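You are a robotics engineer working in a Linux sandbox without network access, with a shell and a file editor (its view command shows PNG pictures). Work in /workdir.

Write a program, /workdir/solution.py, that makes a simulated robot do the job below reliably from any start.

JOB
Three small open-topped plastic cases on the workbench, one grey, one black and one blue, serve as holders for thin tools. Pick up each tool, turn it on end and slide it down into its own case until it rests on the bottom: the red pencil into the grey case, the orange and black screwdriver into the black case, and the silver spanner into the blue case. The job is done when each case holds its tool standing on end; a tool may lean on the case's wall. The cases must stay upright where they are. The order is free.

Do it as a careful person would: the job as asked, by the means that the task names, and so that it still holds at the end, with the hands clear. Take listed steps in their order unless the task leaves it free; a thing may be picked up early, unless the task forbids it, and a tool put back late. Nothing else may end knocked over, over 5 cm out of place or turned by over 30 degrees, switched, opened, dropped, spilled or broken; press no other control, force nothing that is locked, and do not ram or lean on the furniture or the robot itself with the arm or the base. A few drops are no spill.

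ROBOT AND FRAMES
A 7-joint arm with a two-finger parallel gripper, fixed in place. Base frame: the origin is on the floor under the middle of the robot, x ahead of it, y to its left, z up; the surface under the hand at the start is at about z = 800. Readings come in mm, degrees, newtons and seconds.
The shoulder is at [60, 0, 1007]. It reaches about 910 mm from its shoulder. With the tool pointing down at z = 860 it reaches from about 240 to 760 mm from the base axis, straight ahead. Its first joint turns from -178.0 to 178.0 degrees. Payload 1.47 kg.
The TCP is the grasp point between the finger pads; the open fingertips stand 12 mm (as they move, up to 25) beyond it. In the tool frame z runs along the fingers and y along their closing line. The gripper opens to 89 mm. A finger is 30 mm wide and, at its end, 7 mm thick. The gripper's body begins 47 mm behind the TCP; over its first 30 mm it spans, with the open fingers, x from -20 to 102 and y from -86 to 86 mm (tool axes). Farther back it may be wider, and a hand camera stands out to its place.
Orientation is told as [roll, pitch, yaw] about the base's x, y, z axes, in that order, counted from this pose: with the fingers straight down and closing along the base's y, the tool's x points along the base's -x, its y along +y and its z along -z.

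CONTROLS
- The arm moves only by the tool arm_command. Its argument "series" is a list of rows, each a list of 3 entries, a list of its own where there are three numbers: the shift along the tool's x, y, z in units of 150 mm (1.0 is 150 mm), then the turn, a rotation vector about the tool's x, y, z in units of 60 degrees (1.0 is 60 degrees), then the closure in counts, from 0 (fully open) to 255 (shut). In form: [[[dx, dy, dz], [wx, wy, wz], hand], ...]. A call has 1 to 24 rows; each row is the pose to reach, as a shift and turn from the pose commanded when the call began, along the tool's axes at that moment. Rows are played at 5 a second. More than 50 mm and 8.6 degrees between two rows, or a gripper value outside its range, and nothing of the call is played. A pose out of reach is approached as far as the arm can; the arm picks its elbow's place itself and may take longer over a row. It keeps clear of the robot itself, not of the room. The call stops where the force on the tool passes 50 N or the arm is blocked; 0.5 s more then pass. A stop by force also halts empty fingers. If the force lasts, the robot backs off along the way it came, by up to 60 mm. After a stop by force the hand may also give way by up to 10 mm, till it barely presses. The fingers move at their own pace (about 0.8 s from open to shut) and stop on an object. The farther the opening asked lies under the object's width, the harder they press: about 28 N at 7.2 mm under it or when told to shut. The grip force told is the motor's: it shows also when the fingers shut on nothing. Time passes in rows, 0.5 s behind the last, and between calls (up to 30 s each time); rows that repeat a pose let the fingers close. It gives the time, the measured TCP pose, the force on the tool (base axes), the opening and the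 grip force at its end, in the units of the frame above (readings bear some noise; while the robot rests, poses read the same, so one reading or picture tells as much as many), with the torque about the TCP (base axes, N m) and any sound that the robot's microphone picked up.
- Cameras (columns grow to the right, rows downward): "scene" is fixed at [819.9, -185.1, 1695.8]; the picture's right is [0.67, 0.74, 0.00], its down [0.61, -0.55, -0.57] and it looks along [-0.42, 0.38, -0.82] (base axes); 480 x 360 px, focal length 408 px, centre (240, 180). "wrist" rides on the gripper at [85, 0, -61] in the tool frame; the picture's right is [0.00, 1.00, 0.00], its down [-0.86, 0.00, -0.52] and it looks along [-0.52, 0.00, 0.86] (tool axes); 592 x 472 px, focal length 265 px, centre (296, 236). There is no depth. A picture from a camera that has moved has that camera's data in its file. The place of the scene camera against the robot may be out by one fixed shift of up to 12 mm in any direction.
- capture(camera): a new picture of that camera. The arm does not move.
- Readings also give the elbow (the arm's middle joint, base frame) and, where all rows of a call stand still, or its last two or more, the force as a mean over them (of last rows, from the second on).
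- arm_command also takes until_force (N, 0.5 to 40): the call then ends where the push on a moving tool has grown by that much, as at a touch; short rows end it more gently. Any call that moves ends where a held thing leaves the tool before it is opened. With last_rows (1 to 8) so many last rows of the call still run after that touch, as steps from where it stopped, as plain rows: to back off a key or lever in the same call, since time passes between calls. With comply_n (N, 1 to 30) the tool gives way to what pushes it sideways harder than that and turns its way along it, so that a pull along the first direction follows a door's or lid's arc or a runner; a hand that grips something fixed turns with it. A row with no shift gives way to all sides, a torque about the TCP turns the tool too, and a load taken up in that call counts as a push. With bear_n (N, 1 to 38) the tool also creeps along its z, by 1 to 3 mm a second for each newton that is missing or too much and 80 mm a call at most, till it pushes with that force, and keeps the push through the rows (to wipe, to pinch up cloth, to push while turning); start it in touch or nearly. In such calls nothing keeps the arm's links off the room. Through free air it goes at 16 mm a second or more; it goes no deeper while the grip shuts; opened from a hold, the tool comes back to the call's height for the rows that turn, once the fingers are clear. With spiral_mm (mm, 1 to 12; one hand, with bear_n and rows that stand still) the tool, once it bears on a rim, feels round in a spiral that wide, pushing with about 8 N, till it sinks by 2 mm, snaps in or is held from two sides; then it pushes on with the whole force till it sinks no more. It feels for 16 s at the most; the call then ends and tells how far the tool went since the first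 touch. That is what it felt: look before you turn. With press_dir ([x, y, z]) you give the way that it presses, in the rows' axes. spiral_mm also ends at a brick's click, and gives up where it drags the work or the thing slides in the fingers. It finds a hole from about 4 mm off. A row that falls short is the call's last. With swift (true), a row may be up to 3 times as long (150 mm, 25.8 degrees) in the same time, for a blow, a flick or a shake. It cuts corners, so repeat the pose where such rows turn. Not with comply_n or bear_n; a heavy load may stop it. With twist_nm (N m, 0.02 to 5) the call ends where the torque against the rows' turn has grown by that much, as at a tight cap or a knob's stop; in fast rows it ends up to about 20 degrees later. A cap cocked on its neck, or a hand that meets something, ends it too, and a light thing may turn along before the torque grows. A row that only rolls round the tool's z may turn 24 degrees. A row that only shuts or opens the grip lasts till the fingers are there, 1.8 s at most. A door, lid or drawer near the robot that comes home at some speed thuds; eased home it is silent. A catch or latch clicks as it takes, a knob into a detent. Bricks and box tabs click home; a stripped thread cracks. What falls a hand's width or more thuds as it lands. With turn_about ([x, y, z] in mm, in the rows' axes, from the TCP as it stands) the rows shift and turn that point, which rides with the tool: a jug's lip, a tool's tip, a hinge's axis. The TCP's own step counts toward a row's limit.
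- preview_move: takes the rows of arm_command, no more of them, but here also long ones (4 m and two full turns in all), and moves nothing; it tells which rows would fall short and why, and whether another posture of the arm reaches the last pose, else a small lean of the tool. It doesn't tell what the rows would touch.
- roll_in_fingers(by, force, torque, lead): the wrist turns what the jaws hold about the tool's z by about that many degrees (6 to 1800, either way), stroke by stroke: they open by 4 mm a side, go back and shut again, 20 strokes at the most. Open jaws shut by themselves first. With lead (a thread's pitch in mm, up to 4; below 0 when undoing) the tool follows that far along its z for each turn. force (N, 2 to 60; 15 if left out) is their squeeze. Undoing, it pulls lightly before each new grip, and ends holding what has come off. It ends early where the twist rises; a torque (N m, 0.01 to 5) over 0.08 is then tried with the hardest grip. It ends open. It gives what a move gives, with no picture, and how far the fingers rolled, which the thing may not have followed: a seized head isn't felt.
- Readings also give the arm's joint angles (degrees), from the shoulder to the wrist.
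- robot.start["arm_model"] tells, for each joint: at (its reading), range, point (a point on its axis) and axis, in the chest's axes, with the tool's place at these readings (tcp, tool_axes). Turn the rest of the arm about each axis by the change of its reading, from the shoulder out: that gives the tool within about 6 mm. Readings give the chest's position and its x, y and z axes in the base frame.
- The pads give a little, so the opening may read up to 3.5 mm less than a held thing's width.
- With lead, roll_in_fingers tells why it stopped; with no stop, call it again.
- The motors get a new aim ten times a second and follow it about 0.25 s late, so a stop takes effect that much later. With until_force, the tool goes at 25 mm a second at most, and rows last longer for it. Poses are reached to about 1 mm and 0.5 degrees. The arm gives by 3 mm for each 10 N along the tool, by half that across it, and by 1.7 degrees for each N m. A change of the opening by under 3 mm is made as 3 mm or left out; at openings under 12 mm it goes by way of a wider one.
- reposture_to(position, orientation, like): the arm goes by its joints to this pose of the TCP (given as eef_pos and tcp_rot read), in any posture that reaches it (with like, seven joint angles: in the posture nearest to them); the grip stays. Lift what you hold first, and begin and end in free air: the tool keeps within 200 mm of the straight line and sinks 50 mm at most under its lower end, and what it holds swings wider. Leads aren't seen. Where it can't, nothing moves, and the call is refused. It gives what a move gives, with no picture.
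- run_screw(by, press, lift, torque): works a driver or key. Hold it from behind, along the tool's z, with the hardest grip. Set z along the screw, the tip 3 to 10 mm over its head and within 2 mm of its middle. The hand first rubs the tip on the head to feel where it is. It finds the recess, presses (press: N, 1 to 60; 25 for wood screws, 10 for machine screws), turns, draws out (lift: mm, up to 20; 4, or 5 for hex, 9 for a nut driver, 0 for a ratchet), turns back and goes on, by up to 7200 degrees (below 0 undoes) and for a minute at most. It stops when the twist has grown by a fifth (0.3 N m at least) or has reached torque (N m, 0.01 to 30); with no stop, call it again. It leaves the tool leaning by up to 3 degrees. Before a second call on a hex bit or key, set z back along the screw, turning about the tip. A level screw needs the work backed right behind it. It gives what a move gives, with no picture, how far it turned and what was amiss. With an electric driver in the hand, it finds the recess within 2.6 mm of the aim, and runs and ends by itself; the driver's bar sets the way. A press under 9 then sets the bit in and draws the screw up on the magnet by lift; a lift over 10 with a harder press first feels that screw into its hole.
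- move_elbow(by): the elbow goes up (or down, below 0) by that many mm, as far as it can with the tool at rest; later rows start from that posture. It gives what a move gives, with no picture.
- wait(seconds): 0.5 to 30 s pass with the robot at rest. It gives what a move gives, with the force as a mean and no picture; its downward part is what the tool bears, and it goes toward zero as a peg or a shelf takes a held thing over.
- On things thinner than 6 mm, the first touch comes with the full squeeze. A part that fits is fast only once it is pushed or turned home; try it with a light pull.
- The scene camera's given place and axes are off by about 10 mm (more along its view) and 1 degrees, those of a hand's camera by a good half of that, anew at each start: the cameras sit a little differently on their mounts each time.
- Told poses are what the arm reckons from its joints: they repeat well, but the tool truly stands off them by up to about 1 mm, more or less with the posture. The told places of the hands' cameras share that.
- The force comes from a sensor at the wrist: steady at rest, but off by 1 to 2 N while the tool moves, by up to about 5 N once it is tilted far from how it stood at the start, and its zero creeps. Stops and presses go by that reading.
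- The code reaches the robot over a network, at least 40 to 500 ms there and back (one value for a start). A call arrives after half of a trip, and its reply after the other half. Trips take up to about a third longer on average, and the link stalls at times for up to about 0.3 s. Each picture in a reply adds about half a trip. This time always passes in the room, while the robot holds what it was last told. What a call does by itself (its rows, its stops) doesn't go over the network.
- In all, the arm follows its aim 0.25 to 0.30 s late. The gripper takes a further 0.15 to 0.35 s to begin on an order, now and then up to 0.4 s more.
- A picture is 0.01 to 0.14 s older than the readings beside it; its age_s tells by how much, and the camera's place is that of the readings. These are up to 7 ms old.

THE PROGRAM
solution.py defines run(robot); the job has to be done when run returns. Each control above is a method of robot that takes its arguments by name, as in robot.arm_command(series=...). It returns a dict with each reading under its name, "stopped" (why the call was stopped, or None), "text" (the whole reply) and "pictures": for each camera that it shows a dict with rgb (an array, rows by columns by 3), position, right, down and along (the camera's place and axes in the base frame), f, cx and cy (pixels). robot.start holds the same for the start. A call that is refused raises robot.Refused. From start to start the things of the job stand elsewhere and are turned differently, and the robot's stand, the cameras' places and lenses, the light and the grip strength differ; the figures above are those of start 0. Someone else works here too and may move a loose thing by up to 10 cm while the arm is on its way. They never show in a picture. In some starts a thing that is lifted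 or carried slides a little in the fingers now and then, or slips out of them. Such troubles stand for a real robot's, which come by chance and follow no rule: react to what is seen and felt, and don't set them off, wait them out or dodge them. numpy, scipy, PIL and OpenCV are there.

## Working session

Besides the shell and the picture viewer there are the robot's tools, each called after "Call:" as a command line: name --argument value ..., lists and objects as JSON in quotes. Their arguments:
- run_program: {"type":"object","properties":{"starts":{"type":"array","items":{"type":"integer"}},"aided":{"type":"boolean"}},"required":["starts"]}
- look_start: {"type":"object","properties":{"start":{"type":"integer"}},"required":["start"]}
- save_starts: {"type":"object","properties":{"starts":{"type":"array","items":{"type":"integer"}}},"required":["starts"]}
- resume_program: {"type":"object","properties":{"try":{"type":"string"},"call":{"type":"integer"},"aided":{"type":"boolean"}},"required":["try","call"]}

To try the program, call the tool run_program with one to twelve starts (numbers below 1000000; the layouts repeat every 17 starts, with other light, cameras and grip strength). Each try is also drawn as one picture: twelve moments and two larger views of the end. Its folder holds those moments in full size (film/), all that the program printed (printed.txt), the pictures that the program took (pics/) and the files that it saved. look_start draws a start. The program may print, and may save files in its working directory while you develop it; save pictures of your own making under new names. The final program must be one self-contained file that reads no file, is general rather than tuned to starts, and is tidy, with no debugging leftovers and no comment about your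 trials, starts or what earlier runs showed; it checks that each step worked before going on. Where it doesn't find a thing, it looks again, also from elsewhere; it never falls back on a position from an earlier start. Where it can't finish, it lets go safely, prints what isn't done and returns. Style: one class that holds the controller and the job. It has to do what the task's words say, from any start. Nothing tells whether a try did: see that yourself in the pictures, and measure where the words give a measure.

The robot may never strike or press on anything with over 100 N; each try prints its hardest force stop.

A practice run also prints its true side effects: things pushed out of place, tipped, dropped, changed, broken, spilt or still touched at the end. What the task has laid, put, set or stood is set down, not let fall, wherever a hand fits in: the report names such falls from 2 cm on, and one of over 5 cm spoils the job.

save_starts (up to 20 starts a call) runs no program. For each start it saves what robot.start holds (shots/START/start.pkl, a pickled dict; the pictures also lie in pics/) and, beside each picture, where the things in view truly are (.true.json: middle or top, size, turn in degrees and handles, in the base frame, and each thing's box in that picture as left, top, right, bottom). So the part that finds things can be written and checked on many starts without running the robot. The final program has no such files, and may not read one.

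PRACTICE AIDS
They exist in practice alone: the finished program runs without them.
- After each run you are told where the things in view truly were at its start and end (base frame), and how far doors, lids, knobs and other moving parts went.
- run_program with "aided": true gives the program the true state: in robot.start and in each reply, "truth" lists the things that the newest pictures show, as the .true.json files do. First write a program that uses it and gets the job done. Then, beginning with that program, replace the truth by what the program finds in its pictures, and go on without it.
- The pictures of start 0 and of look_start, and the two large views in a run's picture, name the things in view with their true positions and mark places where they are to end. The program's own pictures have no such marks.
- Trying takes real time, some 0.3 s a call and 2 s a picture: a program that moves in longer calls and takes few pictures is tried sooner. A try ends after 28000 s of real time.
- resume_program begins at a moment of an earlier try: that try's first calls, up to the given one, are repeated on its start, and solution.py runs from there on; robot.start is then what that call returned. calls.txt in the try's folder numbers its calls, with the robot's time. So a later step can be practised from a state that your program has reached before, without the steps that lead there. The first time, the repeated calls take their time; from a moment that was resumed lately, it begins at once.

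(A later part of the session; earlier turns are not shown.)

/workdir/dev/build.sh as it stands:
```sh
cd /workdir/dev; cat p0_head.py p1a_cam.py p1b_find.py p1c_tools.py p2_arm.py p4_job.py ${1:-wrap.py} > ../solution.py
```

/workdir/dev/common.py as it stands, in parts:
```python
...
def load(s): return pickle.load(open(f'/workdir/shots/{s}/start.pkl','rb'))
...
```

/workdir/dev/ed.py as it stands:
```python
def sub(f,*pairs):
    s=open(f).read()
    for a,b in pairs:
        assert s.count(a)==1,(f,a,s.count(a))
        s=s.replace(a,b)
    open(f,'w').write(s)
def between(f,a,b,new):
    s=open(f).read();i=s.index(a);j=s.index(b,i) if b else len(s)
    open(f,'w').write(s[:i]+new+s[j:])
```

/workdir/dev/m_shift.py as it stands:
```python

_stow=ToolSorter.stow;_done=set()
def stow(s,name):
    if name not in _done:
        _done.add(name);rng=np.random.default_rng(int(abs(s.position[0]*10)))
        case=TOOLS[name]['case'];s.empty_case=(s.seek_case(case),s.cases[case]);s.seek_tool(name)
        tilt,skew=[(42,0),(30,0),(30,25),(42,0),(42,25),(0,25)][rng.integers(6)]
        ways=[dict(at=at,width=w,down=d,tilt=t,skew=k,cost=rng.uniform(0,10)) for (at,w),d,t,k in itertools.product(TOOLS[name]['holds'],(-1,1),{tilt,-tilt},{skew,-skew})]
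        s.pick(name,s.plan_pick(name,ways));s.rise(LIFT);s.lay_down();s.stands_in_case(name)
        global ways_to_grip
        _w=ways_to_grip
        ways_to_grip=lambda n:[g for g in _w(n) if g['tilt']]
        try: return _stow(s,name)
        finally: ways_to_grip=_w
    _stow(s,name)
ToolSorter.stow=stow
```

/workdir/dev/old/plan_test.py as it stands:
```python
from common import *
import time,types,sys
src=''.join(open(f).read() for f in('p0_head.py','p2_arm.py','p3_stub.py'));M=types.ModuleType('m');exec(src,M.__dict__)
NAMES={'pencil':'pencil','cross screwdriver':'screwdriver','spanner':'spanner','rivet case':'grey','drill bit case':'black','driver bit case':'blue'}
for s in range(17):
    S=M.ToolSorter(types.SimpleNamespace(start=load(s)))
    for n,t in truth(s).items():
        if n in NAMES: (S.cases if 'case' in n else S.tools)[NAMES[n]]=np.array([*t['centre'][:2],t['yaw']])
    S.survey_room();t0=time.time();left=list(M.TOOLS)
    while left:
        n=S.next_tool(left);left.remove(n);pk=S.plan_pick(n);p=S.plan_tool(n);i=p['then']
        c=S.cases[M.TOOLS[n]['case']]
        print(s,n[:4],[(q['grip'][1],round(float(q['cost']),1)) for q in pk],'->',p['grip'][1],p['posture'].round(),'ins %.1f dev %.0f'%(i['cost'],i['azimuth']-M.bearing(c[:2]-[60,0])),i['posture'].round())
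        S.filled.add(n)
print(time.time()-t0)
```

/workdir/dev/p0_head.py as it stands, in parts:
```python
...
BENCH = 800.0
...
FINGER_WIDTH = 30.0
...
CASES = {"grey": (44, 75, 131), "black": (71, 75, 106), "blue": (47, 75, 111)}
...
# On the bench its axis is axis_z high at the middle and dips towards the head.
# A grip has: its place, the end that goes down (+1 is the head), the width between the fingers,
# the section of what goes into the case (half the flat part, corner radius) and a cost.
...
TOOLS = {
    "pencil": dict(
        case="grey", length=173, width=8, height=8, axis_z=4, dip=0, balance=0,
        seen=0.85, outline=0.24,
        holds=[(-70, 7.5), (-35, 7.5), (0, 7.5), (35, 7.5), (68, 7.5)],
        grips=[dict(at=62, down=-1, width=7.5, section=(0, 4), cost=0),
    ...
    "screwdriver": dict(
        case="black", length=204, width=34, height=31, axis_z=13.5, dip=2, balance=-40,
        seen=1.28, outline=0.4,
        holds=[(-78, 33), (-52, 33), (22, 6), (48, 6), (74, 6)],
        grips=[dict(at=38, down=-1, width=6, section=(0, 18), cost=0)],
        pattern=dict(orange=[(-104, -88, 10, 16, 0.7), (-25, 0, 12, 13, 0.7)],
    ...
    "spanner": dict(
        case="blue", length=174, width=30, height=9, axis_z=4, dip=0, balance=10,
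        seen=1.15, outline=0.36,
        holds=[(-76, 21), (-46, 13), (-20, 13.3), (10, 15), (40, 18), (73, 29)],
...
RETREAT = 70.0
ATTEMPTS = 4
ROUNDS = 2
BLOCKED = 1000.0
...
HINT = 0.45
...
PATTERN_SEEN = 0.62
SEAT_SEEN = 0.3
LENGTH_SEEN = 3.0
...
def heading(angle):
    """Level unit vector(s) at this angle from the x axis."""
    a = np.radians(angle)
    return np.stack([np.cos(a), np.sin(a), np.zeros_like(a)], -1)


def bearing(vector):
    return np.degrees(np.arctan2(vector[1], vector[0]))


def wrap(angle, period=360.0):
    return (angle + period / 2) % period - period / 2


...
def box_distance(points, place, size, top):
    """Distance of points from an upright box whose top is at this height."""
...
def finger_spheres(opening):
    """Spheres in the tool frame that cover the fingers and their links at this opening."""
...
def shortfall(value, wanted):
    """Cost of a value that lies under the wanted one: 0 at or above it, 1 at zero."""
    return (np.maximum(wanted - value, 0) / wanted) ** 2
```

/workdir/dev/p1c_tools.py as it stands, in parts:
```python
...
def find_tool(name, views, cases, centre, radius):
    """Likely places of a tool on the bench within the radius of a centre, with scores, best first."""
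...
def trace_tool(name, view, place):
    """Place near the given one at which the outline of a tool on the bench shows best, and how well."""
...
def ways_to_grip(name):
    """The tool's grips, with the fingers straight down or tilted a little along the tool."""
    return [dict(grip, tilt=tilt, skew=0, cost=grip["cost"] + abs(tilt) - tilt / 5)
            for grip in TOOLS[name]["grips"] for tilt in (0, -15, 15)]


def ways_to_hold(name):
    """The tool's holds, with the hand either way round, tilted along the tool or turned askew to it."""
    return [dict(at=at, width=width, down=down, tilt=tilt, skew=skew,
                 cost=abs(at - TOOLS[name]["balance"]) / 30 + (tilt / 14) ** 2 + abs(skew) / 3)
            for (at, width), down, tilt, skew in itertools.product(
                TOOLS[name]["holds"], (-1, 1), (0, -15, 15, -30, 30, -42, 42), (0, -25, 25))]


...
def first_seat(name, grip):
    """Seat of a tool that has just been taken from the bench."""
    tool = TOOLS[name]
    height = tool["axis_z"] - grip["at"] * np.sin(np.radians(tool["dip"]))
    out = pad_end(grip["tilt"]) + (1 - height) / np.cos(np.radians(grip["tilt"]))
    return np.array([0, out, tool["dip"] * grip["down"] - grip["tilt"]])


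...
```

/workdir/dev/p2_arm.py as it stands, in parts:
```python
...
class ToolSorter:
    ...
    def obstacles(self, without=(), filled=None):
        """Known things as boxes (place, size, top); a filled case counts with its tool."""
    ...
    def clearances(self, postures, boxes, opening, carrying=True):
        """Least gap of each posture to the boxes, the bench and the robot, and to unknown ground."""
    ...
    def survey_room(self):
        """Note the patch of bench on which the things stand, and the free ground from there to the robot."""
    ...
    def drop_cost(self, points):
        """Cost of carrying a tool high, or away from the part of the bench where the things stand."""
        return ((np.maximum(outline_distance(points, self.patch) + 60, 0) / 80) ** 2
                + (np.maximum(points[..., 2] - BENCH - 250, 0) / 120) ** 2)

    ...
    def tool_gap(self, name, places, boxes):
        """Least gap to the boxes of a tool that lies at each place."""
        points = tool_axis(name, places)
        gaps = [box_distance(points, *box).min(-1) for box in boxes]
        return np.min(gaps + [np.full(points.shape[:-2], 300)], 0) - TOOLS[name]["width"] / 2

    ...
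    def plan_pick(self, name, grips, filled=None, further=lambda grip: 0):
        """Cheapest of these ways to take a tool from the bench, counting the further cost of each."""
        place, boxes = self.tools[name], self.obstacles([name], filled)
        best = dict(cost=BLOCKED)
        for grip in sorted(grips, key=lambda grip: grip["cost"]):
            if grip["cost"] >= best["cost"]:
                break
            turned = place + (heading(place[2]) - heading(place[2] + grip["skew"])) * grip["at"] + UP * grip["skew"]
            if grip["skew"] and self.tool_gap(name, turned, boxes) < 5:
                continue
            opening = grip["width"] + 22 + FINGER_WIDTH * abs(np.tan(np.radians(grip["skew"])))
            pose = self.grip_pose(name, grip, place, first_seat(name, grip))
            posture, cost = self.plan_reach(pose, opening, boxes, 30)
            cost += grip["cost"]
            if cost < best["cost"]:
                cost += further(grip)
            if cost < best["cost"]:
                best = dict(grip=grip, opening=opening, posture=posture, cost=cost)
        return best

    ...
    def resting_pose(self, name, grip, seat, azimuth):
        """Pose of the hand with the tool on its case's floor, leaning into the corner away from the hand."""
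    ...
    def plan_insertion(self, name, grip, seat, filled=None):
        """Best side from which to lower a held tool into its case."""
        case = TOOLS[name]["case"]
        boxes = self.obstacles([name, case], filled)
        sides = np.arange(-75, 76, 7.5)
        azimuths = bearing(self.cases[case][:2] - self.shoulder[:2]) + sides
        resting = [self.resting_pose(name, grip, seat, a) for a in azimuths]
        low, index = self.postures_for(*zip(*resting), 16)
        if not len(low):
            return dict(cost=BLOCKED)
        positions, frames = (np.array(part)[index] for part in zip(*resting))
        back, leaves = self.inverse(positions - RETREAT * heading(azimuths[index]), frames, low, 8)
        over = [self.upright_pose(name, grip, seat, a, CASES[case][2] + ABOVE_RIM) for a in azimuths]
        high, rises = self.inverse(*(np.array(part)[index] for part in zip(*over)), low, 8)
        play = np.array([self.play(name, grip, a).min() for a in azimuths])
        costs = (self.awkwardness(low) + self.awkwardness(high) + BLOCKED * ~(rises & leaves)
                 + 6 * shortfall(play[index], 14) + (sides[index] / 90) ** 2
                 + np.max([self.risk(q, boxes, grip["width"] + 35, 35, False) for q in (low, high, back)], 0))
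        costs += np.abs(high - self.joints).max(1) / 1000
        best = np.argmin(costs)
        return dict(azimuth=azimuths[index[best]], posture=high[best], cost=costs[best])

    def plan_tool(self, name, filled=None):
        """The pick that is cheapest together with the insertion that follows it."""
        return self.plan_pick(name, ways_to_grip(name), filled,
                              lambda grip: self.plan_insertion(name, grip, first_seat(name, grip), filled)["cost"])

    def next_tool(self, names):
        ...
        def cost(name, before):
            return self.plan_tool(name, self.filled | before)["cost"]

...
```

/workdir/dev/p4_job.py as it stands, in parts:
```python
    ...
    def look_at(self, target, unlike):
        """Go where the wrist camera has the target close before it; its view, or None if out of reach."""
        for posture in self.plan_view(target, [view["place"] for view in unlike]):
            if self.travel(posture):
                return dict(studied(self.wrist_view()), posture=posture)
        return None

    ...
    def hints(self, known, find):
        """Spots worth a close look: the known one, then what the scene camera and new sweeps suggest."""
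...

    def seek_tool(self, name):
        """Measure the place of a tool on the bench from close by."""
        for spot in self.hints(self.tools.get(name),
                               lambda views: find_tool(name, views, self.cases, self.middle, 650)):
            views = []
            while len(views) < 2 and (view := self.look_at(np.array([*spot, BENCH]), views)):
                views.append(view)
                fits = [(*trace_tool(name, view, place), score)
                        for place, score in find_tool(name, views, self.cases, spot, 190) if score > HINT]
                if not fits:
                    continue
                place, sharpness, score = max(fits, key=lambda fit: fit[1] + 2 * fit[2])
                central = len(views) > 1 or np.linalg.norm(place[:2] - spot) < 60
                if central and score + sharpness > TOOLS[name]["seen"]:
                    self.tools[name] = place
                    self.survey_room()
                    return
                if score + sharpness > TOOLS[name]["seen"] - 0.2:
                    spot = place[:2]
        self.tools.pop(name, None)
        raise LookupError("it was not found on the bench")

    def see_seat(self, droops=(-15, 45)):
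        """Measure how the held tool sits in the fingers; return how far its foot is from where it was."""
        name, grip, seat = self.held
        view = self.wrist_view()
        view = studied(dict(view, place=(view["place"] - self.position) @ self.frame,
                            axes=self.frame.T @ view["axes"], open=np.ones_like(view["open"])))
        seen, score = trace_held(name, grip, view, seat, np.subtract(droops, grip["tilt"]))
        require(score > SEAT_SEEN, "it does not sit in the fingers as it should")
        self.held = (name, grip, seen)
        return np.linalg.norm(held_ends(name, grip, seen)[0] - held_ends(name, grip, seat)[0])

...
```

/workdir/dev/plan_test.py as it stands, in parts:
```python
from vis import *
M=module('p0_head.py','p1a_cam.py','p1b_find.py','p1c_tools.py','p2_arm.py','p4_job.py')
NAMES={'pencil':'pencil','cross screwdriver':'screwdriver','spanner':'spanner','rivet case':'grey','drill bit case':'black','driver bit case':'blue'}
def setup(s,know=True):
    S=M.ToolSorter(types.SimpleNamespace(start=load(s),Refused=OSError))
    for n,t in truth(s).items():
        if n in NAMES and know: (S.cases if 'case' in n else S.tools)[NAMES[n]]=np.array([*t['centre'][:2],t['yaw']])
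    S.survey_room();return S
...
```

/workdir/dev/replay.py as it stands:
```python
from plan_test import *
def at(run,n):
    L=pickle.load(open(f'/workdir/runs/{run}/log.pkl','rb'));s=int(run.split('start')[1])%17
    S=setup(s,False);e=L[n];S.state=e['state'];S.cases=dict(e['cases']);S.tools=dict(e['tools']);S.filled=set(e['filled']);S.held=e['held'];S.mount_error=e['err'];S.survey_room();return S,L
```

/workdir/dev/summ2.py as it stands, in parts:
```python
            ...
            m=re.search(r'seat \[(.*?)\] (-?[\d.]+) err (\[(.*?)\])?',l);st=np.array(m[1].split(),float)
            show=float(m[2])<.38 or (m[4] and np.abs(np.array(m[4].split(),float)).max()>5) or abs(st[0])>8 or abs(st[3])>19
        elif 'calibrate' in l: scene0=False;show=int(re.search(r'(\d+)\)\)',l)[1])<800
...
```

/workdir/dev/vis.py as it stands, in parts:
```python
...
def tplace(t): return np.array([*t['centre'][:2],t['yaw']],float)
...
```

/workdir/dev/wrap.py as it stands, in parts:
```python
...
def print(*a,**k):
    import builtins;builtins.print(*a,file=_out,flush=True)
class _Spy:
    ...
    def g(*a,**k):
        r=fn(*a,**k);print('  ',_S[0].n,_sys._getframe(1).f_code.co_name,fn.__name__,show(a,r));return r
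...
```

```bash
cd /workdir/dev; export OMP_NUM_THREADS=1 OPENBLAS_NUM_THREADS=1; python - <<'E'
from ed import *
sub('p0_head.py',('grips=[dict(at=38, down=-1, width=6, section=(0, 18), cost=0)],','grips=[dict(at=at, down=-1, width=6, section=(0, 18), cost=(at - 30) / 7) for at in (30, 41, 52)],'),
('SEAT_SEEN = 0.3','SEAT_SEEN = 0.42'),('ATTEMPTS = 4','ATTEMPTS = 6'),
('balance=0,\n','balance=0, heft=0,\n'),('balance=-40,\n','balance=-40, heft=7,\n'),('balance=10,\n','balance=10, heft=1,\n'),
('# A grip has:','# Heft is the cost of having to carry it past a filled case.\n# A grip has:'))
sub('p1c_tools.py',('for tilt in (0, -15, 15)]','for tilt in (0, -8, 8, -15, 15)]'),
('''(0, -15, 15, -30, 30, -42, 42), (0, -25, 25))]''','''(0, -15, 15, -30, 30, -42, 42), (0, -25, 25, -45, 45))
            if abs(skew) < 30 or width < 20]'''))
sub('p2_arm.py',('''            return self.plan_tool(name, self.filled | before)["cost"]''','''            return self.plan_tool(name, self.filled | before)["cost"] + TOOLS[name]["heft"] * len(before)'''),
('''        costs += np.abs(high - self.joints).max(1) / 1000
        best''','''        costs += np.abs(high - self.joints).max(1) / (100 if self.held else 1000)
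        best'''),('BENCH - 250, 0) / 120','BENCH - 200, 0) / 120'),
('''            opening = grip["width"] + 22 + FINGER_WIDTH * abs(np.tan(np.radians(grip["skew"])))
''','''            skew = np.radians(grip["skew"])
            opening = (grip["width"] + FINGER_WIDTH * abs(np.sin(skew))) / np.cos(skew) + 22
'''))
between('p4_job.py','    def seek_tool','    def see_seat','''    def spot_tool(self, name, views, spot):
        """Best place near a spot for a tool in these views, and by how much it scores over the least."""
        fits = [(*trace_tool(name, views[-1], place), score)
                for place, score in find_tool(name, views, self.cases, spot, 190) if score > HINT]
        place, sharpness, score = max(fits, key=lambda fit: fit[1] + 2 * fit[2], default=(None, 0, 0))
        return place, sharpness + score - TOOLS[name]["seen"]

    def seek_tool(self, name):
        """Measure the place of a tool on the bench from close by, and of the others that lie near it."""
        for spot in self.hints(self.tools.get(name),
                               lambda views: find_tool(name, views, self.cases, self.middle, 650)):
            views = []
            while len(views) < 2 and (view := self.look_at(np.array([*spot, BENCH]), views)):
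                views.append(view)
                place, surplus = self.spot_tool(name, views, spot)
                if surplus > 0 and (len(views) > 1 or np.linalg.norm(place[:2] - spot) < 60):
                    self.tools[name] = place
                    for other in TOOLS.keys() - self.filled - {name}:
                        beside, surplus = self.spot_tool(other, views, place[:2])
                        if surplus > 0.2:
                            self.tools[other] = beside
                    self.survey_room()
                    return
                if surplus > -0.2:
                    spot = place[:2]
        self.tools.pop(name, None)
        raise LookupError("it was not found on the bench")

''')
E
cat > d8.py <<'E'
from plan_test import *
import multiprocessing as mp,collections
def one(s):
    rng=np.random.default_rng(s);out=[]
    S=setup(s);patch=S.patch.copy();n=sys.argv[1]
    base=S.tools[n].copy();k=0
    while k<12:
        w=rng.uniform();c=base*w+(1-w)*S.cases[M.TOOLS[n]['case']]
        pl=np.array([*(c[:2]+M.heading(rng.uniform(0,360))[:2]*rng.uniform(20,170)),rng.uniform(-180,180)])
        gap=S.tool_gap(n,pl,S.obstacles([n]))
        if gap<-8: continue
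        k+=1;S.tools[n]=pl;S.patch=patch;S.survey_room();p=S.plan_pick(n,M.ways_to_grip(n));r=np.linalg.norm(pl[:2]-S.shoulder[:2])
        if p['cost']>=1000:
            t0=time.time();q=S.plan_pick(n,M.ways_to_hold(n));g=q.get('grip');t0=time.time()-t0
            out.append(('far' if r>720 else 'near','none' if not g else 'skew%d'%abs(g['skew']) if g['skew'] else 'tilt' if g['tilt'] else 'plain',s,'gap %.0f r %.0f cost %.0f t %.1f ang %.0f'%(gap,r,q['cost'],t0,M.wrap(pl[2]-M.bearing(pl[:2]-S.shoulder[:2]))),pl.round()))
        else: out.append(('direct',abs(p['grip']['tilt'])))
    return out
with mp.Pool(2) as P: R=sum(P.map(one,range(17)),[])
print(sorted(collections.Counter(r[:2] for r in R).items(),key=str))
for r in R:
    if r[1]=='none': print(r)
E
time python d8.py screwdriver; python d7.py
```

```text
[(('direct', 0), 142), (('direct', 15), 4), (('direct', 8), 10), (('far', 'plain'), 3), (('far', 'skew25'), 7), (('far', 'skew45'), 2), (('far', 'tilt'), 6), (('near', 'none'), 2), (('near', 'plain'), 21), (('near', 'skew25'), 1), (('near', 'tilt'), 6)]
('near', 'none', 7, 'gap -8 r 710 cost 1000 t 3.5 ang -124', array([ 770.,   -7., -124.]))
('near', 'none', 8, 'gap -4 r 628 cost 1000 t 2.6 ang 38', array([654., 203.,  57.]))
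0  | scre 30 tilt 0 0.7 | span -46 tilt 0 4.5 | penc 62 tilt 0 9.6 5s
1  | scre 30 tilt 0 0.4 | span 40 tilt 0 3.1 | penc 62 tilt 0 1.3 3s
2  | scre 30 tilt 0 4.1 | span -46 tilt 0 1.6 | penc -62 tilt 0 8.2 4s
3  | scre 30 tilt 0 1.0 | span -46 tilt 0 1.2 | penc 62 tilt 0 2.6 4s
4  | scre 30 tilt 0 6.0 | span 40 tilt 0 2.4 | penc -62 tilt 0 1.3 4s
5  | scre 30 tilt 0 0.3 | span -46 tilt 0 1.6 | penc 62 tilt 0 0.7 3s
6  | scre 30 tilt 0 0.4 | span 40 tilt 0 2.6 | penc -62 tilt 0 4.5 4s
7  | scre 30 tilt 0 0.5 | span 40 tilt 0 2.1 | penc 62 tilt 0 0.5 4s
8  | scre 30 tilt 0 0.9 | span -46 tilt 0 0.4 | penc 62 tilt 0 0.8 4s
9  | scre 30 tilt 0 3.7 | penc -62 tilt 0 1.1 | span -46 tilt 0 9.9 7s
10  | scre 30 tilt 0 1.4 | span -46 tilt 0 2.0 | penc 62 tilt 0 4.9 9s
11  | scre 30 tilt 0 0.8 | span 40 tilt 0 3.9 | penc 62 tilt 0 1.0 2s
12  | scre 52 tilt 0 6.9 | span 40 tilt 0 3.5 | penc -62 tilt 0 2.9 5s
13  | scre 30 tilt 0 0.6 | span -46 tilt 0 1.0 | penc 62 tilt 0 0.6 3s
14  | span -46 tilt 0 3.2 | penc -62 tilt 0 8.6 | scre 30 tilt 0 0.5 6s
15  | scre 30 tilt 0 0.7 | span 40 tilt 0 4.0 | penc -62 tilt 0 2.5 3s
16  | scre 30 tilt 0 0.5 | span -46 tilt 0 0.6 | penc 62 tilt 0 0.4 5s
[-175.1  348.4]
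real	1m3.421s
user	1m56.776s
sys	0m0.566s
```

```bash
cd /workdir/dev; export OMP_NUM_THREADS=1 OPENBLAS_NUM_THREADS=1; sed -i 's/abs(st\[3\])>19/abs(st[2])>19/; s/float(m\[2\])<.38/float(m[2])<.55/' summ2.py; ls ../runs | tail -14; cat > d12.py <<'E'
from replay import *
L=pickle.load(open(glob.glob('/workdir/runs/012*start123')[0]+'/log.pkl','rb'))
S,L=at(glob.glob('/workdir/runs/012*start123')[0].split('/')[-1],len(L)-1)
t=[e['truth']['screwdriver'] for e in L if 'screwdriver' in e['truth']][-1];print(t,S.cases,S.filled)
S.tools['screwdriver']=tplace(t);S.survey_room()
for f in (S.filled,set()):
    p=S.plan_pick('screwdriver',M.ways_to_hold('screwdriver'),f);print(p.get('grip'),p['cost'])
S=setup(0);n='screwdriver'
for g in M.ways_to_grip(n)[:5]:
  for dr in (0,15,30):
    seat=M.first_seat(n,g)+[0,0,dr];out=[]
    for az in range(0,90,15):
        c=S.cases['black'];pos,fr=S.resting_pose(n,g,seat,az)
        sp=np.vstack([M.finger_spheres(g['width']),M.HAND_SPHERES]);gap=M.box_distance(pos+sp[:,:3]@fr.T,c,M.CASES['black'],906)-sp[:,3];out.append((gap[:16].min(),gap[16:].min()))
    print(g['at'],g['tilt'],dr,np.min(out,0).round())
E
python d12.py
```

```text
011_start120
011_start121
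012_start122
012_start123
012_start124
012_start125
012_start126
012_start127
012_start128
012_start129
012_start130
012_start131
012_start132
012_start133
{'name': 'cross screwdriver', 'centre': [663.0, 488.0, 815.0], 'size': [204.0, 34.0, 31.0], 'yaw': -8.0, 'tilt': 65, 'foot_top_z': [789.0, 841.0], 'handles': [[607.0, 496.0, 817.0]]} {'grey': array([576.5, 574. ,  39.7]), 'black': array([495.2, 697.4,  -9.1]), 'blue': array([680.2, 380.5, -42.7])} {'spanner', 'pencil'}
None 1000.0
None 1000.0
30 0 0 [ 9. 10.]
30 0 15 [12. 25.]
30 0 30 [12. 42.]
30 -8 0 [13. 20.]
30 -8 15 [13. 36.]
30 -8 30 [14. 50.]
30 8 0 [4. 0.]
30 8 15 [13. 19.]
30 8 30 [13. 35.]
30 -15 0 [13. 29.]
30 -15 15 [14. 44.]
30 -15 30 [16. 58.]
30 15 0 [-0. -8.]
30 15 15 [ 9. 10.]
30 15 30 [13. 29.]
```

```bash
cd /workdir/dev; export OMP_NUM_THREADS=1 OPENBLAS_NUM_THREADS=1; python - <<'E'
from ed import *
sub('p2_arm.py',('''        costs += np.abs(high - self.joints).max(1) / (100''','''        to_rim, _ = self.clearances(low, [(self.cases[case], CASES[case], BENCH + CASES[case][2])], grip["width"], False)
        costs += 8 * shortfall(to_rim, 8) + BLOCKED * (to_rim < -2)
        costs += np.abs(high - self.joints).max(1) / (100'''))
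sub('m_shift.py',('[(42,0),(30,0),(30,25),(42,0),(42,25),(0,25)][rng.integers(6)]','[(42,45),(30,45),(15,45),(0,45),(42,25),(42,0)][rng.integers(6)]'),("{skew,-skew})]","{skew,-skew}) if w<20 or skew<30]"))
E
cat > d13.py <<'E'
from plan_test import *
S=setup(0)
for n in ('pencil','spanner'):
 cn=M.TOOLS[n]['case']
 for g in M.ways_to_grip(n):
  o=[]
  for dr in (0,15,30):
    seat=M.first_seat(n,g)+[0,0,dr];out=[]
    for az in range(0,180,15):
        c=S.cases[cn];pos,fr=S.resting_pose(n,g,seat,az)
        sp=np.vstack([M.finger_spheres(g['width']),M.HAND_SPHERES]);gap=M.box_distance(pos+sp[:,:3]@fr.T,c,M.CASES[cn],800+M.CASES[cn][2])-sp[:,3];out.append((gap[:16].min(),gap[16:].min()))
    o.append(np.min(out,0).round())
  print(n,g['at'],g['tilt'],*o)
E
python d13.py; sh build.sh "wrap.py m_shift.py"
```

```text
pencil 62 0 [2. 4.] [ 6. 23.] [ 8. 41.]
pencil 62 -8 [ 6. 15.] [ 8. 34.] [11. 50.]
pencil 62 8 [-3. -6.] [ 6. 14.] [ 8. 33.]
pencil 62 -15 [ 8. 25.] [11. 43.] [14. 58.]
pencil 62 15 [ -8. -15.] [2. 5.] [ 8. 25.]
pencil -62 0 [2. 4.] [ 6. 23.] [ 8. 41.]
pencil -62 -8 [ 6. 15.] [ 8. 34.] [11. 50.]
pencil -62 8 [-3. -6.] [ 6. 14.] [ 8. 33.]
pencil -62 -15 [ 8. 25.] [11. 43.] [14. 58.]
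pencil -62 15 [ -8. -15.] [2. 5.] [ 8. 25.]
spanner 40 0 [-0.  4.] [ 5. 22.] [ 6. 39.]
spanner 40 -8 [ 4. 14.] [ 6. 32.] [ 9. 48.]
spanner 40 8 [-5. -5.] [ 4. 13.] [ 6. 31.]
spanner 40 -15 [ 6. 24.] [ 9. 41.] [12. 56.]
spanner 40 15 [-10. -12.] [0. 5.] [ 6. 24.]
spanner -46 0 [6. 9.] [11. 27.] [13. 44.]
spanner -46 -8 [10. 19.] [13. 37.] [15. 54.]
spanner -46 8 [ 0. -0.] [10. 18.] [12. 36.]
spanner -46 -15 [12. 29.] [15. 47.] [18. 62.]
spanner -46 15 [-4. -8.] [ 6. 10.] [12. 29.]
```

```bash
cd /workdir/dev; python - <<'E'
from ed import *
sub('p2_arm.py',('8 * shortfall(to_rim, 8) + BLOCKED * (to_rim < -2)','8 * shortfall(to_rim + 8, 8) + BLOCKED * (to_rim < -11)'))
E
sh build.sh "wrap.py m_shift.py"
```

```text
(no output)
```

Call:
run_program --starts '[134,135,136,137,138,139]' --aided true

```text
start 134: the program ran to its end; ended at 387 s after 192 calls; force stops 0; side effects: none; picture: runs/013_start134/film.png
truly, at the start (base frame, mm): pencil middle [278.0, 622.0, 804.0], turned 22.0 degrees; rivet case middle [713.0, 354.0, 865.0], turned 96.0 degrees; cross screwdriver middle [390.0, 413.0, 815.0], turned -148.0 degrees; drill bit case middle [409.0, 726.0, 853.0], turned 89.0 degrees; spanner middle [577.0, 357.0, 804.0], turned 123.0 degrees; driver bit case middle [528.0, 629.0, 855.0], turned 178.0 degrees
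truly, at the end (base frame, mm): pencil middle [740.0, 370.0, 890.0], turned -124.0 degrees; rivet case middle [714.0, 355.0, 865.0], turned 96.0 degrees; cross screwdriver middle [386.0, 744.0, 906.0], turned 137.0 degrees; drill bit case middle [409.0, 726.0, 853.0], turned 89.0 degrees; spanner middle [540.0, 657.0, 889.0], turned -145.0 degrees; driver bit case middle [528.0, 629.0, 855.0], turned 178.0 degrees; feeder jar middle [881.0, 556.0, 886.0], turned -135.0 degrees; feeder jar lid middle [881.0, 556.0, 807.0], turned -135.0 degrees

start 135: the program ran to its end; ended at 370 s after 193 calls; force stops 0; side effects: none; picture: runs/013_start135/film.png
truly, at the start (base frame, mm): pencil middle [397.0, -175.0, 804.0], turned -176.0 degrees; rivet case middle [525.0, -512.0, 865.0], turned 175.0 degrees; cross screwdriver middle [352.0, -388.0, 815.0], turned -175.0 degrees; drill bit case middle [718.0, -147.0, 853.0], turned -169.0 degrees; spanner middle [372.0, -523.0, 804.0], turned -137.0 degrees; driver bit case middle [560.0, -278.0, 855.0], turned 96.0 degrees; glue bottle middle [380.0, 100.0, 887.0], turned -150.0 degrees; hand brush middle [680.0, 30.0, 839.0], turned 174.0 degrees; paint brush middle [600.0, 160.0, 808.0], turned -177.0 degrees; rubber mallet middle [640.0, 300.0, 829.0], turned -172.0 degrees; beeswax tin middle [380.0, 320.0, 817.0], turned 160.0 degrees
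truly, at the end (base frame, mm): pencil middle [535.0, -541.0, 890.0], turned -43.0 degrees; rivet case middle [525.0, -512.0, 865.0], turned 175.0 degrees; cross screwdriver middle [745.0, -168.0, 904.0], turned -41.0 degrees; drill bit case middle [718.0, -147.0, 853.0], turned -169.0 degrees; spanner middle [587.0, -290.0, 890.0], turned -28.0 degrees; driver bit case middle [560.0, -278.0, 855.0], turned 96.0 degrees

start 136: the program ran to its end; ended at 393 s after 193 calls; force stops 0; side effects: none; picture: runs/013_start136/film.png
truly, at the start (base frame, mm): pencil middle [508.0, 484.0, 804.0], turned 166.0 degrees; rivet case middle [660.0, -52.0, 865.0], turned -81.0 degrees; cross screwdriver middle [332.0, 336.0, 815.0], turned -38.0 degrees; drill bit case middle [484.0, 170.0, 853.0], turned -84.0 degrees; spanner middle [543.0, -61.0, 804.0], turned 77.0 degrees; driver bit case middle [614.0, 360.0, 855.0], turned -73.0 degrees
truly, at the end (base frame, mm): pencil middle [682.0, -38.0, 889.0], turned 40.0 degrees; rivet case middle [660.0, -52.0, 865.0], turned -81.0 degrees; cross screwdriver middle [505.0, 154.0, 906.0], turned -47.0 degrees; drill bit case middle [484.0, 170.0, 853.0], turned -84.0 degrees; spanner middle [644.0, 358.0, 889.0], turned 145.0 degrees; driver bit case middle [614.0, 360.0, 855.0], turned -73.0 degrees; feeder jar middle [766.0, -30.0, 886.0], turned 180.0 degrees; feeder jar lid middle [766.0, -30.0, 807.0], turned 180.0 degrees; feeder jar middle [867.0, 22.0, 886.0], turned 180.0 degrees; sandpaper middle [595.0, -343.0, 801.0], its own corners [[674.0, -318.0, 800.0], [582.0, -261.0, 800.0], [516.0, -368.0, 800.0], [608.0, -424.0, 800.0]], 100% lying open; extension cord middle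 [834.0, -394.0, 1145.0]; feeder jar lid middle [867.0, 22.0, 807.0], turned 180.0 degrees; cord connector middle [834.0, -394.0, 928.0], turned 180.0 degrees
truly, parts that move: orange bar clamp sliding jaw slides from 576 (shut) to -131 (open) mm: -0.3 at the start, -0.3 to -0.3 on the way, -0.3 at the end; orange bar clamp screw handle turns from 0 (shut) to 360 (open) degrees: -0 at the start, -0 to -0 on the way, -0 at the end; black bar clamp screw handle turns from 0 (shut) to 360 (open) degrees: 0 at the start, 0 to 0 on the way, 0 at the end

start 137: the program ran to its end; ended at 462 s after 205 calls; force stops 0; side effects: none; picture: runs/013_start137/film.png
truly, at the start (base frame, mm): pencil middle [221.0, 506.0, 804.0], turned -90.0 degrees; rivet case middle [713.0, 418.0, 865.0], turned -155.0 degrees; cross screwdriver middle [503.0, 472.0, 815.0], turned 24.0 degrees; drill bit case middle [356.0, 605.0, 853.0], turned 37.0 degrees; spanner middle [590.0, 287.0, 804.0], turned 102.0 degrees; driver bit case middle [549.0, 663.0, 855.0], turned -129.0 degrees
truly, at the end (base frame, mm): pencil middle [736.0, 398.0, 890.0], turned -14.0 degrees; rivet case middle [714.0, 418.0, 865.0], turned -155.0 degrees; cross screwdriver middle [377.0, 593.0, 905.0], turned -25.0 degrees; drill bit case middle [356.0, 605.0, 853.0], turned 37.0 degrees; spanner middle [547.0, 684.0, 891.0], turned -80.0 degrees; driver bit case middle [549.0, 663.0, 855.0], turned -129.0 degrees; feeder jar middle [846.0, 521.0, 886.0], turned -135.0 degrees; feeder jar lid middle [846.0, 521.0, 807.0], turned -135.0 degrees; feeder jar middle [880.0, 629.0, 886.0], turned -135.0 degrees

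start 138: the program ran to its end; ended at 491 s after 244 calls; force stops 0; side effects: none; picture: runs/013_start138/film.png
truly, at the start (base frame, mm): pencil middle [160.0, 552.0, 804.0], turned -10.0 degrees; rivet case middle [601.0, 455.0, 865.0], turned -153.0 degrees; cross screwdriver middle [247.0, 389.0, 815.0], turned -127.0 degrees; drill bit case middle [321.0, 696.0, 853.0], turned 93.0 degrees; spanner middle [469.0, 284.0, 804.0], turned 118.0 degrees; driver bit case middle [363.0, 530.0, 855.0], turned 133.0 degrees
truly, at the end (base frame, mm): pencil middle [624.0, 438.0, 890.0], turned -28.0 degrees; rivet case middle [601.0, 456.0, 865.0], turned -153.0 degrees; cross screwdriver middle [340.0, 714.0, 906.0], turned 39.0 degrees; driver bit case middle [362.0, 529.0, 855.0], turned 133.0 degrees; feeder jar middle [775.0, 450.0, 886.0], turned -135.0 degrees; feeder jar middle [810.0, 558.0, 886.0], turned -135.0 degrees; feeder jar lid middle [775.0, 450.0, 807.0], turned -135.0 degrees; feeder jar lid middle [810.0, 558.0, 807.0], turned -135.0 degrees

start 139: the program ran to its end; ended at 422 s after 192 calls; force stops 0; side effects: none; picture: runs/013_start139/film.png
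truly, at the start (base frame, mm): pencil middle [493.0, 101.0, 804.0], turned -103.0 degrees; rivet case middle [618.0, -333.0, 865.0], turned -26.0 degrees; cross screwdriver middle [379.0, 94.0, 815.0], turned -108.0 degrees; drill bit case middle [618.0, 110.0, 853.0], turned 68.0 degrees; spanner middle [338.0, -407.0, 804.0], turned -32.0 degrees; driver bit case middle [509.0, -135.0, 855.0], turned -71.0 degrees; glue bottle middle [280.0, 400.0, 887.0], turned -150.0 degrees
truly, at the end (base frame, mm): pencil middle [640.0, -313.0, 890.0], turned -171.0 degrees; rivet case middle [618.0, -333.0, 865.0], turned -27.0 degrees; cross screwdriver middle [637.0, 120.0, 906.0], turned 39.0 degrees; drill bit case middle [618.0, 110.0, 853.0], turned 68.0 degrees; spanner middle [527.0, -146.0, 891.0], turned 155.0 degrees; driver bit case middle [509.0, -135.0, 855.0], turned -71.0 degrees; feeder jar middle [716.0, -380.0, 886.0], turned 180.0 degrees; feeder jar middle [817.0, -328.0, 886.0], turned 180.0 degrees; feeder jar lid middle [716.0, -380.0, 807.0], turned 180.0 degrees; feeder jar lid middle [817.0, -328.0, 807.0], turned 180.0 degrees
```

```bash
cd /workdir/dev; python summ2.py 013 | grep -v "PICK" | cut -c1-160; grep -h PICK ../runs/013*/dev.txt | tr -d "'{}" | awk '{print $3,$5,$9,$11}' | tr '\n' ';'
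```

```text
== 013_start134 time 386.9 calls 192 scre:1930/80 span:14/1 span:596/82 penc:119/84 feet ['7.4', '1.9', '7.3'] grips ['penc-62', 'scre30', 'span-46']
    19 spot_tool trace_tool screwdriver err [ 92.3 55.4 178.1] 0.42
    19 spot_tool trace_tool screwdriver err [11.3 -8.4 17.1] 0.21
    19 spot_tool trace_tool screwdriver err [ 98.3 77.4 -161.7] 0.22
    19 spot_tool find_tool pencil err [ 205. -158.3 128. ] 0.18
    19 spot_tool trace_tool spanner err [ 1.1 -0.1 -179.2] 0.42
   Setback with the screwdriver: the fingers missed it.
    38 spot_tool find_tool screwdriver err [ 6. 5. -0.2] 0.83
    38 spot_tool trace_tool screwdriver err [ 108.5 67.1 -179.5] 0.28
    38 spot_tool trace_tool screwdriver err [ 81.8 77.1 -146.6] 0.22
    38 spot_tool trace_tool screwdriver err [ 20.7 -24.2 22.3] 0.22
    40 spot_tool find_tool screwdriver err [5.1 4.1 1.6] 0.82
    40 spot_tool trace_tool screwdriver err [ 89.5 69.8 -171.5] 0.27
    40 spot_tool trace_tool screwdriver err [ -7.6 28.7 -19.4] 0.28
    40 spot_tool trace_tool screwdriver err [ 94.3 88.3 -160.8] 0.25
    40 spot_tool find_tool pencil err [ 220.3 -129.7 16.4] 0.16
    40 spot_tool trace_tool spanner err [-20.2 43.4 175.3] 0.24
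    79 spot_tool trace_tool spanner err [ 3.8 -0.5 178.4] 0.61
    79 spot_tool find_tool pencil err [ 273.9 -348.7 -178. ] 0.11
    104 spot_tool trace_tool spanner err [ 2.4 0.2 178.9] 0.61
    104 spot_tool find_tool pencil err [ 175.6 -325.3 -178.8] 0.11
    142 spot_tool trace_tool pencil err [ 11.4 5.1 179.5] 0.54
   Setback with the pencil: the fingers missed it.
    159 spot_tool trace_tool pencil err [ 9.9 6.1 179.9] 0.59
== 013_start135 time 369.8 calls 193 scre:2/173 scre:1814/108 span:328/82 penc:0/18 penc:173/85 feet ['5.5', '5.6', '2.3'] grips ['penc62', 'scre30', 'span40']
    19 spot_tool trace_tool screwdriver err [ 123.9 12.3 -179.2] 0.36
    19 spot_tool trace_tool screwdriver err [122.2 -5.7 160.1] 0.22
    19 spot_tool trace_tool screwdriver err [ 1. 14.3 -18.1] 0.31
    19 spot_tool find_tool pencil err [-112.2 -331.1 -60. ] 0.15
    19 spot_tool trace_tool spanner err [ -0.2 0.3 178.7] 0.53
    43 spot_tool trace_tool screwdriver err [ 57.3 89.7 176.2] 0.36
    43 spot_tool trace_tool screwdriver err [ -9. 8.2 -15.7] 0.33
    43 spot_tool trace_tool screwdriver err [ 75.8 97.1 160.8] 0.20
    43 spot_tool find_tool pencil err [ -29.7 -175.9 -126.4] 0.16
    43 spot_tool find_tool spanner err [ 12.1 13.5 178.6] 0.76
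    43 spot_tool trace_tool spanner err [ 1.3 0.6 176.8] 0.37
    43 spot_tool trace_tool spanner err [-115.3 305.5 45.2] 0.21
    43 spot_tool trace_tool spanner err [-113. 289.8 -132.8] 0.19
    53 see_seat trace_held screwdriver 30 seat [ 0.9 13.7 -8.4] 0.83 err [ 2. -0.7 -5.6] tilt 173 w 6.1
    55 see_seat trace_held screwdriver 30 seat [ 0.9 13.8 -8.6] 0.87 err [ 2. -0.7 -6. ] tilt 173 w 6.1
    61 see_seat trace_held screwdriver 30 seat [ 0.9 12.9 -8.4] 0.92 err [ 2.4 -0.5 -6.6] tilt 96 w 6.1
    79 spot_tool trace_tool spanner err [ 0.9 2.6 179.6] 0.58
    79 spot_tool find_tool pencil err [ -24.8 -440.4 129.2] 0.12
   Setback with the spanner: the fingers missed it.
    95 spot_tool trace_tool spanner err [ -0.2 2.2 178.5] 0.61
    95 spot_tool find_tool pencil err [ -50. -437.5 111.8] 0.14
    135 spot_tool trace_tool pencil err [-10.8 -0.4 179.7] 0.59
    159 spot_tool trace_tool pencil err [0.6 1. 0. ] 0.34
    159 spot_tool trace_tool pencil err [-13.8 -2.3 172.3] 0.27
== 013_start136 time 392.3 calls 193 scre:3/22 scre:1597/79 span:445/80 penc:0/36 penc:280/84 feet ['5.9', '1.8', '5.3'] grips ['penc62', 'scre30', 'span-46']
    12 survey find_tool screwdriver err [ 199.7 -944. 125.4] 0.54
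    18 spot_tool trace_tool screwdriver err [ -97.5 77.3 -180. ] 0.40
    18 spot_tool trace_tool screwdriver err [ 5.1 11.1 16.9] 0.26
    18 spot_tool trace_tool screwdriver err [ -96.1 51.7 -162. ] 0.21
    18 spot_tool find_tool spanner err [-214.5 401.8 63.8] 0.45
    18 spot_tool find_tool pencil err [ -78.1 20. -180. ] 0.53
    18 spot_tool trace_tool pencil err [-77. 19.1 178.2] 0.14
    18 spot_tool trace_tool pencil err [-62.6 10.3 10.8] 0.14
    42 spot_tool trace_tool screwdriver err [-104. -26.7 179.2] 0.41
    42 spot_tool trace_tool screwdriver err [-121.2 -20. 166.1] 0.24
    42 spot_tool trace_tool screwdriver err [-5.6 14.7 17.2] 0.24
    42 spot_tool find_tool spanner err [-192. 447.7 118. ] 0.43
    42 spot_tool find_tool pencil err [-18.2 4.5 179.8] 0.75
    42 spot_tool trace_tool pencil err [ -26. 4.2 -179.1] 0.24
    42 spot_tool trace_tool pencil err [-1.4 -1.8 -1.4] 0.25
    76 spot_tool trace_tool spanner err [ 1.6 -1.9 179.3] 0.62
    76 spot_tool find_tool pencil err [ 36.2 -407.1 -52. ] 0.13
   Setback with the spanner: the fingers missed it.
    95 spot_tool trace_tool spanner err [ 0.1 -2.9 179.7] 0.60
    95 spot_tool find_tool pencil err [ 107.2 -747.5 -33.6] 0.12
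    132 spot_tool trace_tool pencil err [ -9.7 2. -179.6] 0.48
    161 spot_tool trace_tool pencil err [ -9.7 -1.9 -179.8] 0.74
== 013_start137 time 461.4 calls 205 span:678/84 scre:1079/92 penc:181/84 feet ['0.1', '5.6', '8.6'] grips ['penc62', 'scre30', 'span-46']
    11 survey find_case blue err [-37.9 -27.9 -10.3] 0.45
    18 spot_tool trace_tool spanner err [ 2.2 -3.9 -179.5] 0.48
    18 spot_tool find_tool screwdriver err [ 5.5 -12.3 -10. ] 0.50
    18 spot_tool trace_tool screwdriver err [ 10. -22. -11.] 0.14
    18 spot_tool trace_tool screwdriver err [ 92. -179.5 -105.8] 0.22
    18 spot_tool trace_tool screwdriver err [ 9.7 -32.2 -45. ] 0.11
    18 spot_tool find_tool pencil err [298. -58.6 76. ] 0.13
   Setback with the spanner: the fingers missed it.
    37 spot_tool trace_tool spanner err [ 0.6 -3.9 179.9] 0.50
    37 spot_tool find_tool screwdriver err [-0.4 -1.7 -7.4] 0.75
    37 spot_tool trace_tool screwdriver err [ 2. -7.4 0.4] 0.56
    37 spot_tool trace_tool screwdriver err [ 4.8 -39.9 -29.3] 0.25
    37 spot_tool trace_tool screwdriver err [ -92.8 -77.4 -155.4] 0.31
    37 spot_tool trace_tool screwdriver err [ 58. -179.9 -106.4] 0.25
    37 spot_tool find_tool pencil err [247.7 -52.4 -59. ] 0.13
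   Setback with the spanner: the fingers missed it.
    53 spot_tool trace_tool spanner err [ 1.4 -2.7 178.4] 0.51
    55 spot_tool trace_tool spanner err [ 1.2 -4.2 -178.7] 0.49
    55 spot_tool trace_tool spanner err [ 24.7 154.7 110.2] 0.21
    55 spot_tool trace_tool spanner err [-147.6 -86.4 55.9] 0.22
    55 spot_tool trace_tool screwdriver err [-117.3 -46. 175. ] 0.32
    55 spot_tool trace_tool screwdriver err [-104.1 -62.2 -166.1] 0.21
    55 spot_tool trace_tool screwdriver err [-142. -249.9 -60. ] 0.25
    55 spot_tool find_tool pencil err [233.1 -46.7 -70. ] 0.13
    91 spot_tool trace_tool screwdriver err [-98.8 -43.4 178.5] 0.42
    91 spot_tool trace_tool screwdriver err [ 2.9 -10.4 -16.2] 0.32
    91 spot_tool trace_tool screwdriver err [-103.8 -27.8 164.3] 0.21
    91 spot_tool find_tool pencil err [227.1 -55. -68.4] 0.16
    ! 104 arm_command 240.7 ['rise', 'stow', 'attempt'] ['stopped in row 5: the held thing left the tool; the commanded pose is now the measured one']
   Setback with the screwdriver: it slipped out of the fingers.
    112 spot_tool trace_tool screwdriver err [-94.2 45.7 178.4] 0.34
    112 spot_tool trace_tool screwdriver err [ -7.7 -14. -15.7] 0.33
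    112 spot_tool trace_tool screwdriver err [ 4.1 13.1 22.3] 0.22
    112 spot_tool find_tool pencil err [ 234.5 39.6 -120. ] 0.17
    151 spot_tool trace_tool pencil err [ 1.1 -11.8 -179.8] 0.65
    ! 163 arm_command 368.8 ['rise', 'stow', 'attempt'] ['stopped in row 6: the held thing left the tool; the commanded pose is now the measured one']
   Setback with the pencil: it slipped out of the fingers.
    173 spot_tool trace_tool pencil err [ 1.1 -11.5 179.9] 0.70
    187 see_seat trace_held pencil 62 seat [ 5. 18. 1.1] 0.74 err [ 5.4 0.2 -2.2] tilt 17 w 7.2
== 013_start138 time 491.0 calls 244 scre:1724/80 span:547/74 penc:300/83 feet ['4.8', '-0.3', '2.2'] grips ['penc62', 'scre30', 'scre41', 'span-46']
    20 spot_tool trace_tool screwdriver err [ 63.8 82. 178.8] 0.40
    20 spot_tool trace_tool screwdriver err [ 75.5 76.1 163.9] 0.26
    20 spot_tool trace_tool screwdriver err [ 9.2 -6.1 18.9] 0.21
    20 spot_tool find_tool pencil err [ 10.8 -6.9 -177.4] 0.37
    20 spot_tool find_tool spanner err [ -32.3 45.2 -170.4] 0.52
    20 spot_tool trace_tool spanner err [ -26.9 38.1 -168.4] 0.17
    20 spot_tool trace_tool spanner err [-26.3 37.9 11.7] 0.14
    20 spot_tool trace_tool spanner err [-209.1 295.6 110.5] 0.19
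    24 pick trace_tool screwdriver err [ 0.5 -0. 1.9] 0.44
   Setback with the screwdriver: the fingers did not reach the bench.
    36 spot_tool trace_tool screwdriver err [ 61.7 82.6 179. ] 0.39
    36 spot_tool trace_tool screwdriver err [-10.1 6.5 -16.3] 0.34
    36 spot_tool trace_tool screwdriver err [ 59.8 104.1 -161.1] 0.23
    36 spot_tool find_tool pencil err [ 11.3 -7.4 -177.4] 0.38
    36 spot_tool find_tool spanner err [ -31.8 44.8 -170.4] 0.52
    36 spot_tool trace_tool spanner err [ -30.4 27.8 -175.3] 0.18
    36 spot_tool trace_tool spanner err [-27.7 39.7 13.6] 0.14
    36 spot_tool trace_tool spanner err [-208.9 297.3 114.1] 0.19
    ! 47 arm_command 101.6 ['rise', 'stow', 'stow'] ['stopped in row 6: the held thing left the tool; the commanded pose is now the measured one']
   Setback with the screwdriver: it slipped out of the fingers.
    56 spot_tool trace_tool screwdriver err [ 61.4 84.2 -178.9] 0.42
    56 spot_tool trace_tool screwdriver err [-14.3 12.4 -16.1] 0.27
    56 spot_tool trace_tool screwdriver err [ 83.9 87.3 159.9] 0.26
    56 spot_tool trace_tool pencil err [ 9.9 -8.3 179.7] 0.41
    56 spot_tool find_tool spanner err [-322.7 4.7 19.4] 0.45
    ! 70 reposture_to 142.3 ['follow', '<genexpr>', 'travel'] ['stopped: the held thing left the tool; the commanded pose is now the measured one']
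   Setback with the screwdriver: it slipped out of the fingers.
    79 spot_tool trace_tool screwdriver err [ 103.8 13.4 -177.7] 0.40
    79 spot_tool trace_tool screwdriver err [ 17.6 34.7 -30.7] 0.30
    79 spot_tool trace_tool screwdriver err [184.7 -56.3 109.3] 0.27
    79 spot_tool find_tool pencil err [ 219.1 -161. 160. ] 0.15
    79 spot_tool trace_tool spanner err [ -0.8 -3.1 -178. ] 0.48
    115 spot_tool trace_tool spanner err [ -0.4 -3.3 -179.4] 0.53
    115 spot_tool find_tool pencil err [ 342. -222.9 -14. ] 0.13
   Setback with the spanner: the fingers missed it.
    134 spot_tool trace_tool spanner err [ -2. -3.1 -179.2] 0.57
    134 spot_tool find_tool pencil err [ 370.4 -226.3 -32.4] 0.13
    ! 145 arm_command 293.0 ['rise', 'stow', 'stow'] ['stopped in row 7: the held thing left the tool; the commanded pose is now the measured one']
   Setback with the spanner: it slipped out of the fingers.
    152 spot_tool trace_tool spanner err [ -2.4 -2.5 179.9] 0.58
    152 spot_tool find_tool pencil err [ 338.9 -175.7 71.8] 0.13
    191 spot_tool trace_tool pencil err [ 10.6 -3.7 179.1] 0.56
    195 pick trace_tool pencil err [-0.6 -1.1 -0.8] 0.44
   Setback with the pencil: the fingers missed it.
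    210 spot_tool trace_tool pencil err [ 8.9 -6.7 179.8] 0.67
== 013_start139 time 421.5 calls 192 scre:26/22 scre:1886/83 span:0/1 span:344/86 penc:95/83 feet ['5.9', '2.0', '9.2'] grips ['penc-62', 'scre30', 'span-46']
    16 spot_tool trace_tool screwdriver err [ 41.4 100. 173.7] 0.33
    16 spot_tool trace_tool screwdriver err [-12.5 7.1 -18.7] 0.22
    16 spot_tool trace_tool screwdriver err [ 126.2 64.8 -167.1] 0.27
    16 spot_tool trace_tool pencil err [ 1.2 -10.8 -179.8] 0.45
    16 spot_tool find_tool spanner err [ 45.4 508.7 102. ] 0.39
    40 spot_tool trace_tool screwdriver err [ 35. 103.1 -179.8] 0.35
    40 spot_tool trace_tool screwdriver err [ 12.7 108.7 -151.3] 0.22
    40 spot_tool trace_tool screwdriver err [34.9 10.1 22.4] 0.20
    40 spot_tool trace_tool pencil err [ 1.4 -10.8 -179.6] 0.46
    40 spot_tool find_tool spanner err [ 137.2 532.7 -149.6] 0.38
    78 spot_tool trace_tool spanner err [ -0.7 0.6 -179.3] 0.60
    78 spot_tool find_tool pencil err [-193.4 -406. 179. ] 0.12
    104 spot_tool trace_tool spanner err [ -1. 0.3 -179.6] 0.57
    104 spot_tool find_tool pencil err [ 13.7 -387.5 137. ] 0.13
    138 spot_tool trace_tool pencil err [ -1. -11.8 179.3] 0.51
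   Setback with the pencil: the fingers missed it.
    159 spot_tool trace_tool pencil err [ 4.3 -9.9 179.5] 0.69
screwdriver 74, 30, -45;spanner -46, 0, -45;spanner -46, 8, 0;pencil -70, 42, 45;screwdriver 48, 15, 45;screwdriver 30, 8, 0;spanner 10, 15, -45;pencil 35, 0, 45;pencil 62, 8, 0;screwdriver 22, -30, 45;screwdriver 30, 8, 0;spanner 40, 0, -45;pencil 35, 42, 25;pencil 62, 8, 0;spanner 40, -30, -45;screwdriver 48, 0, -45;pencil 35, 42, 0;screwdriver 22, -30, -45;spanner -46, 30, -45;pencil -70, 42, -45;screwdriver 48, 42, 45;screwdriver 30, 8, 0;spanner -46, 42, 0;spanner -46, 8, 0;pencil 0, -15, 45;
```

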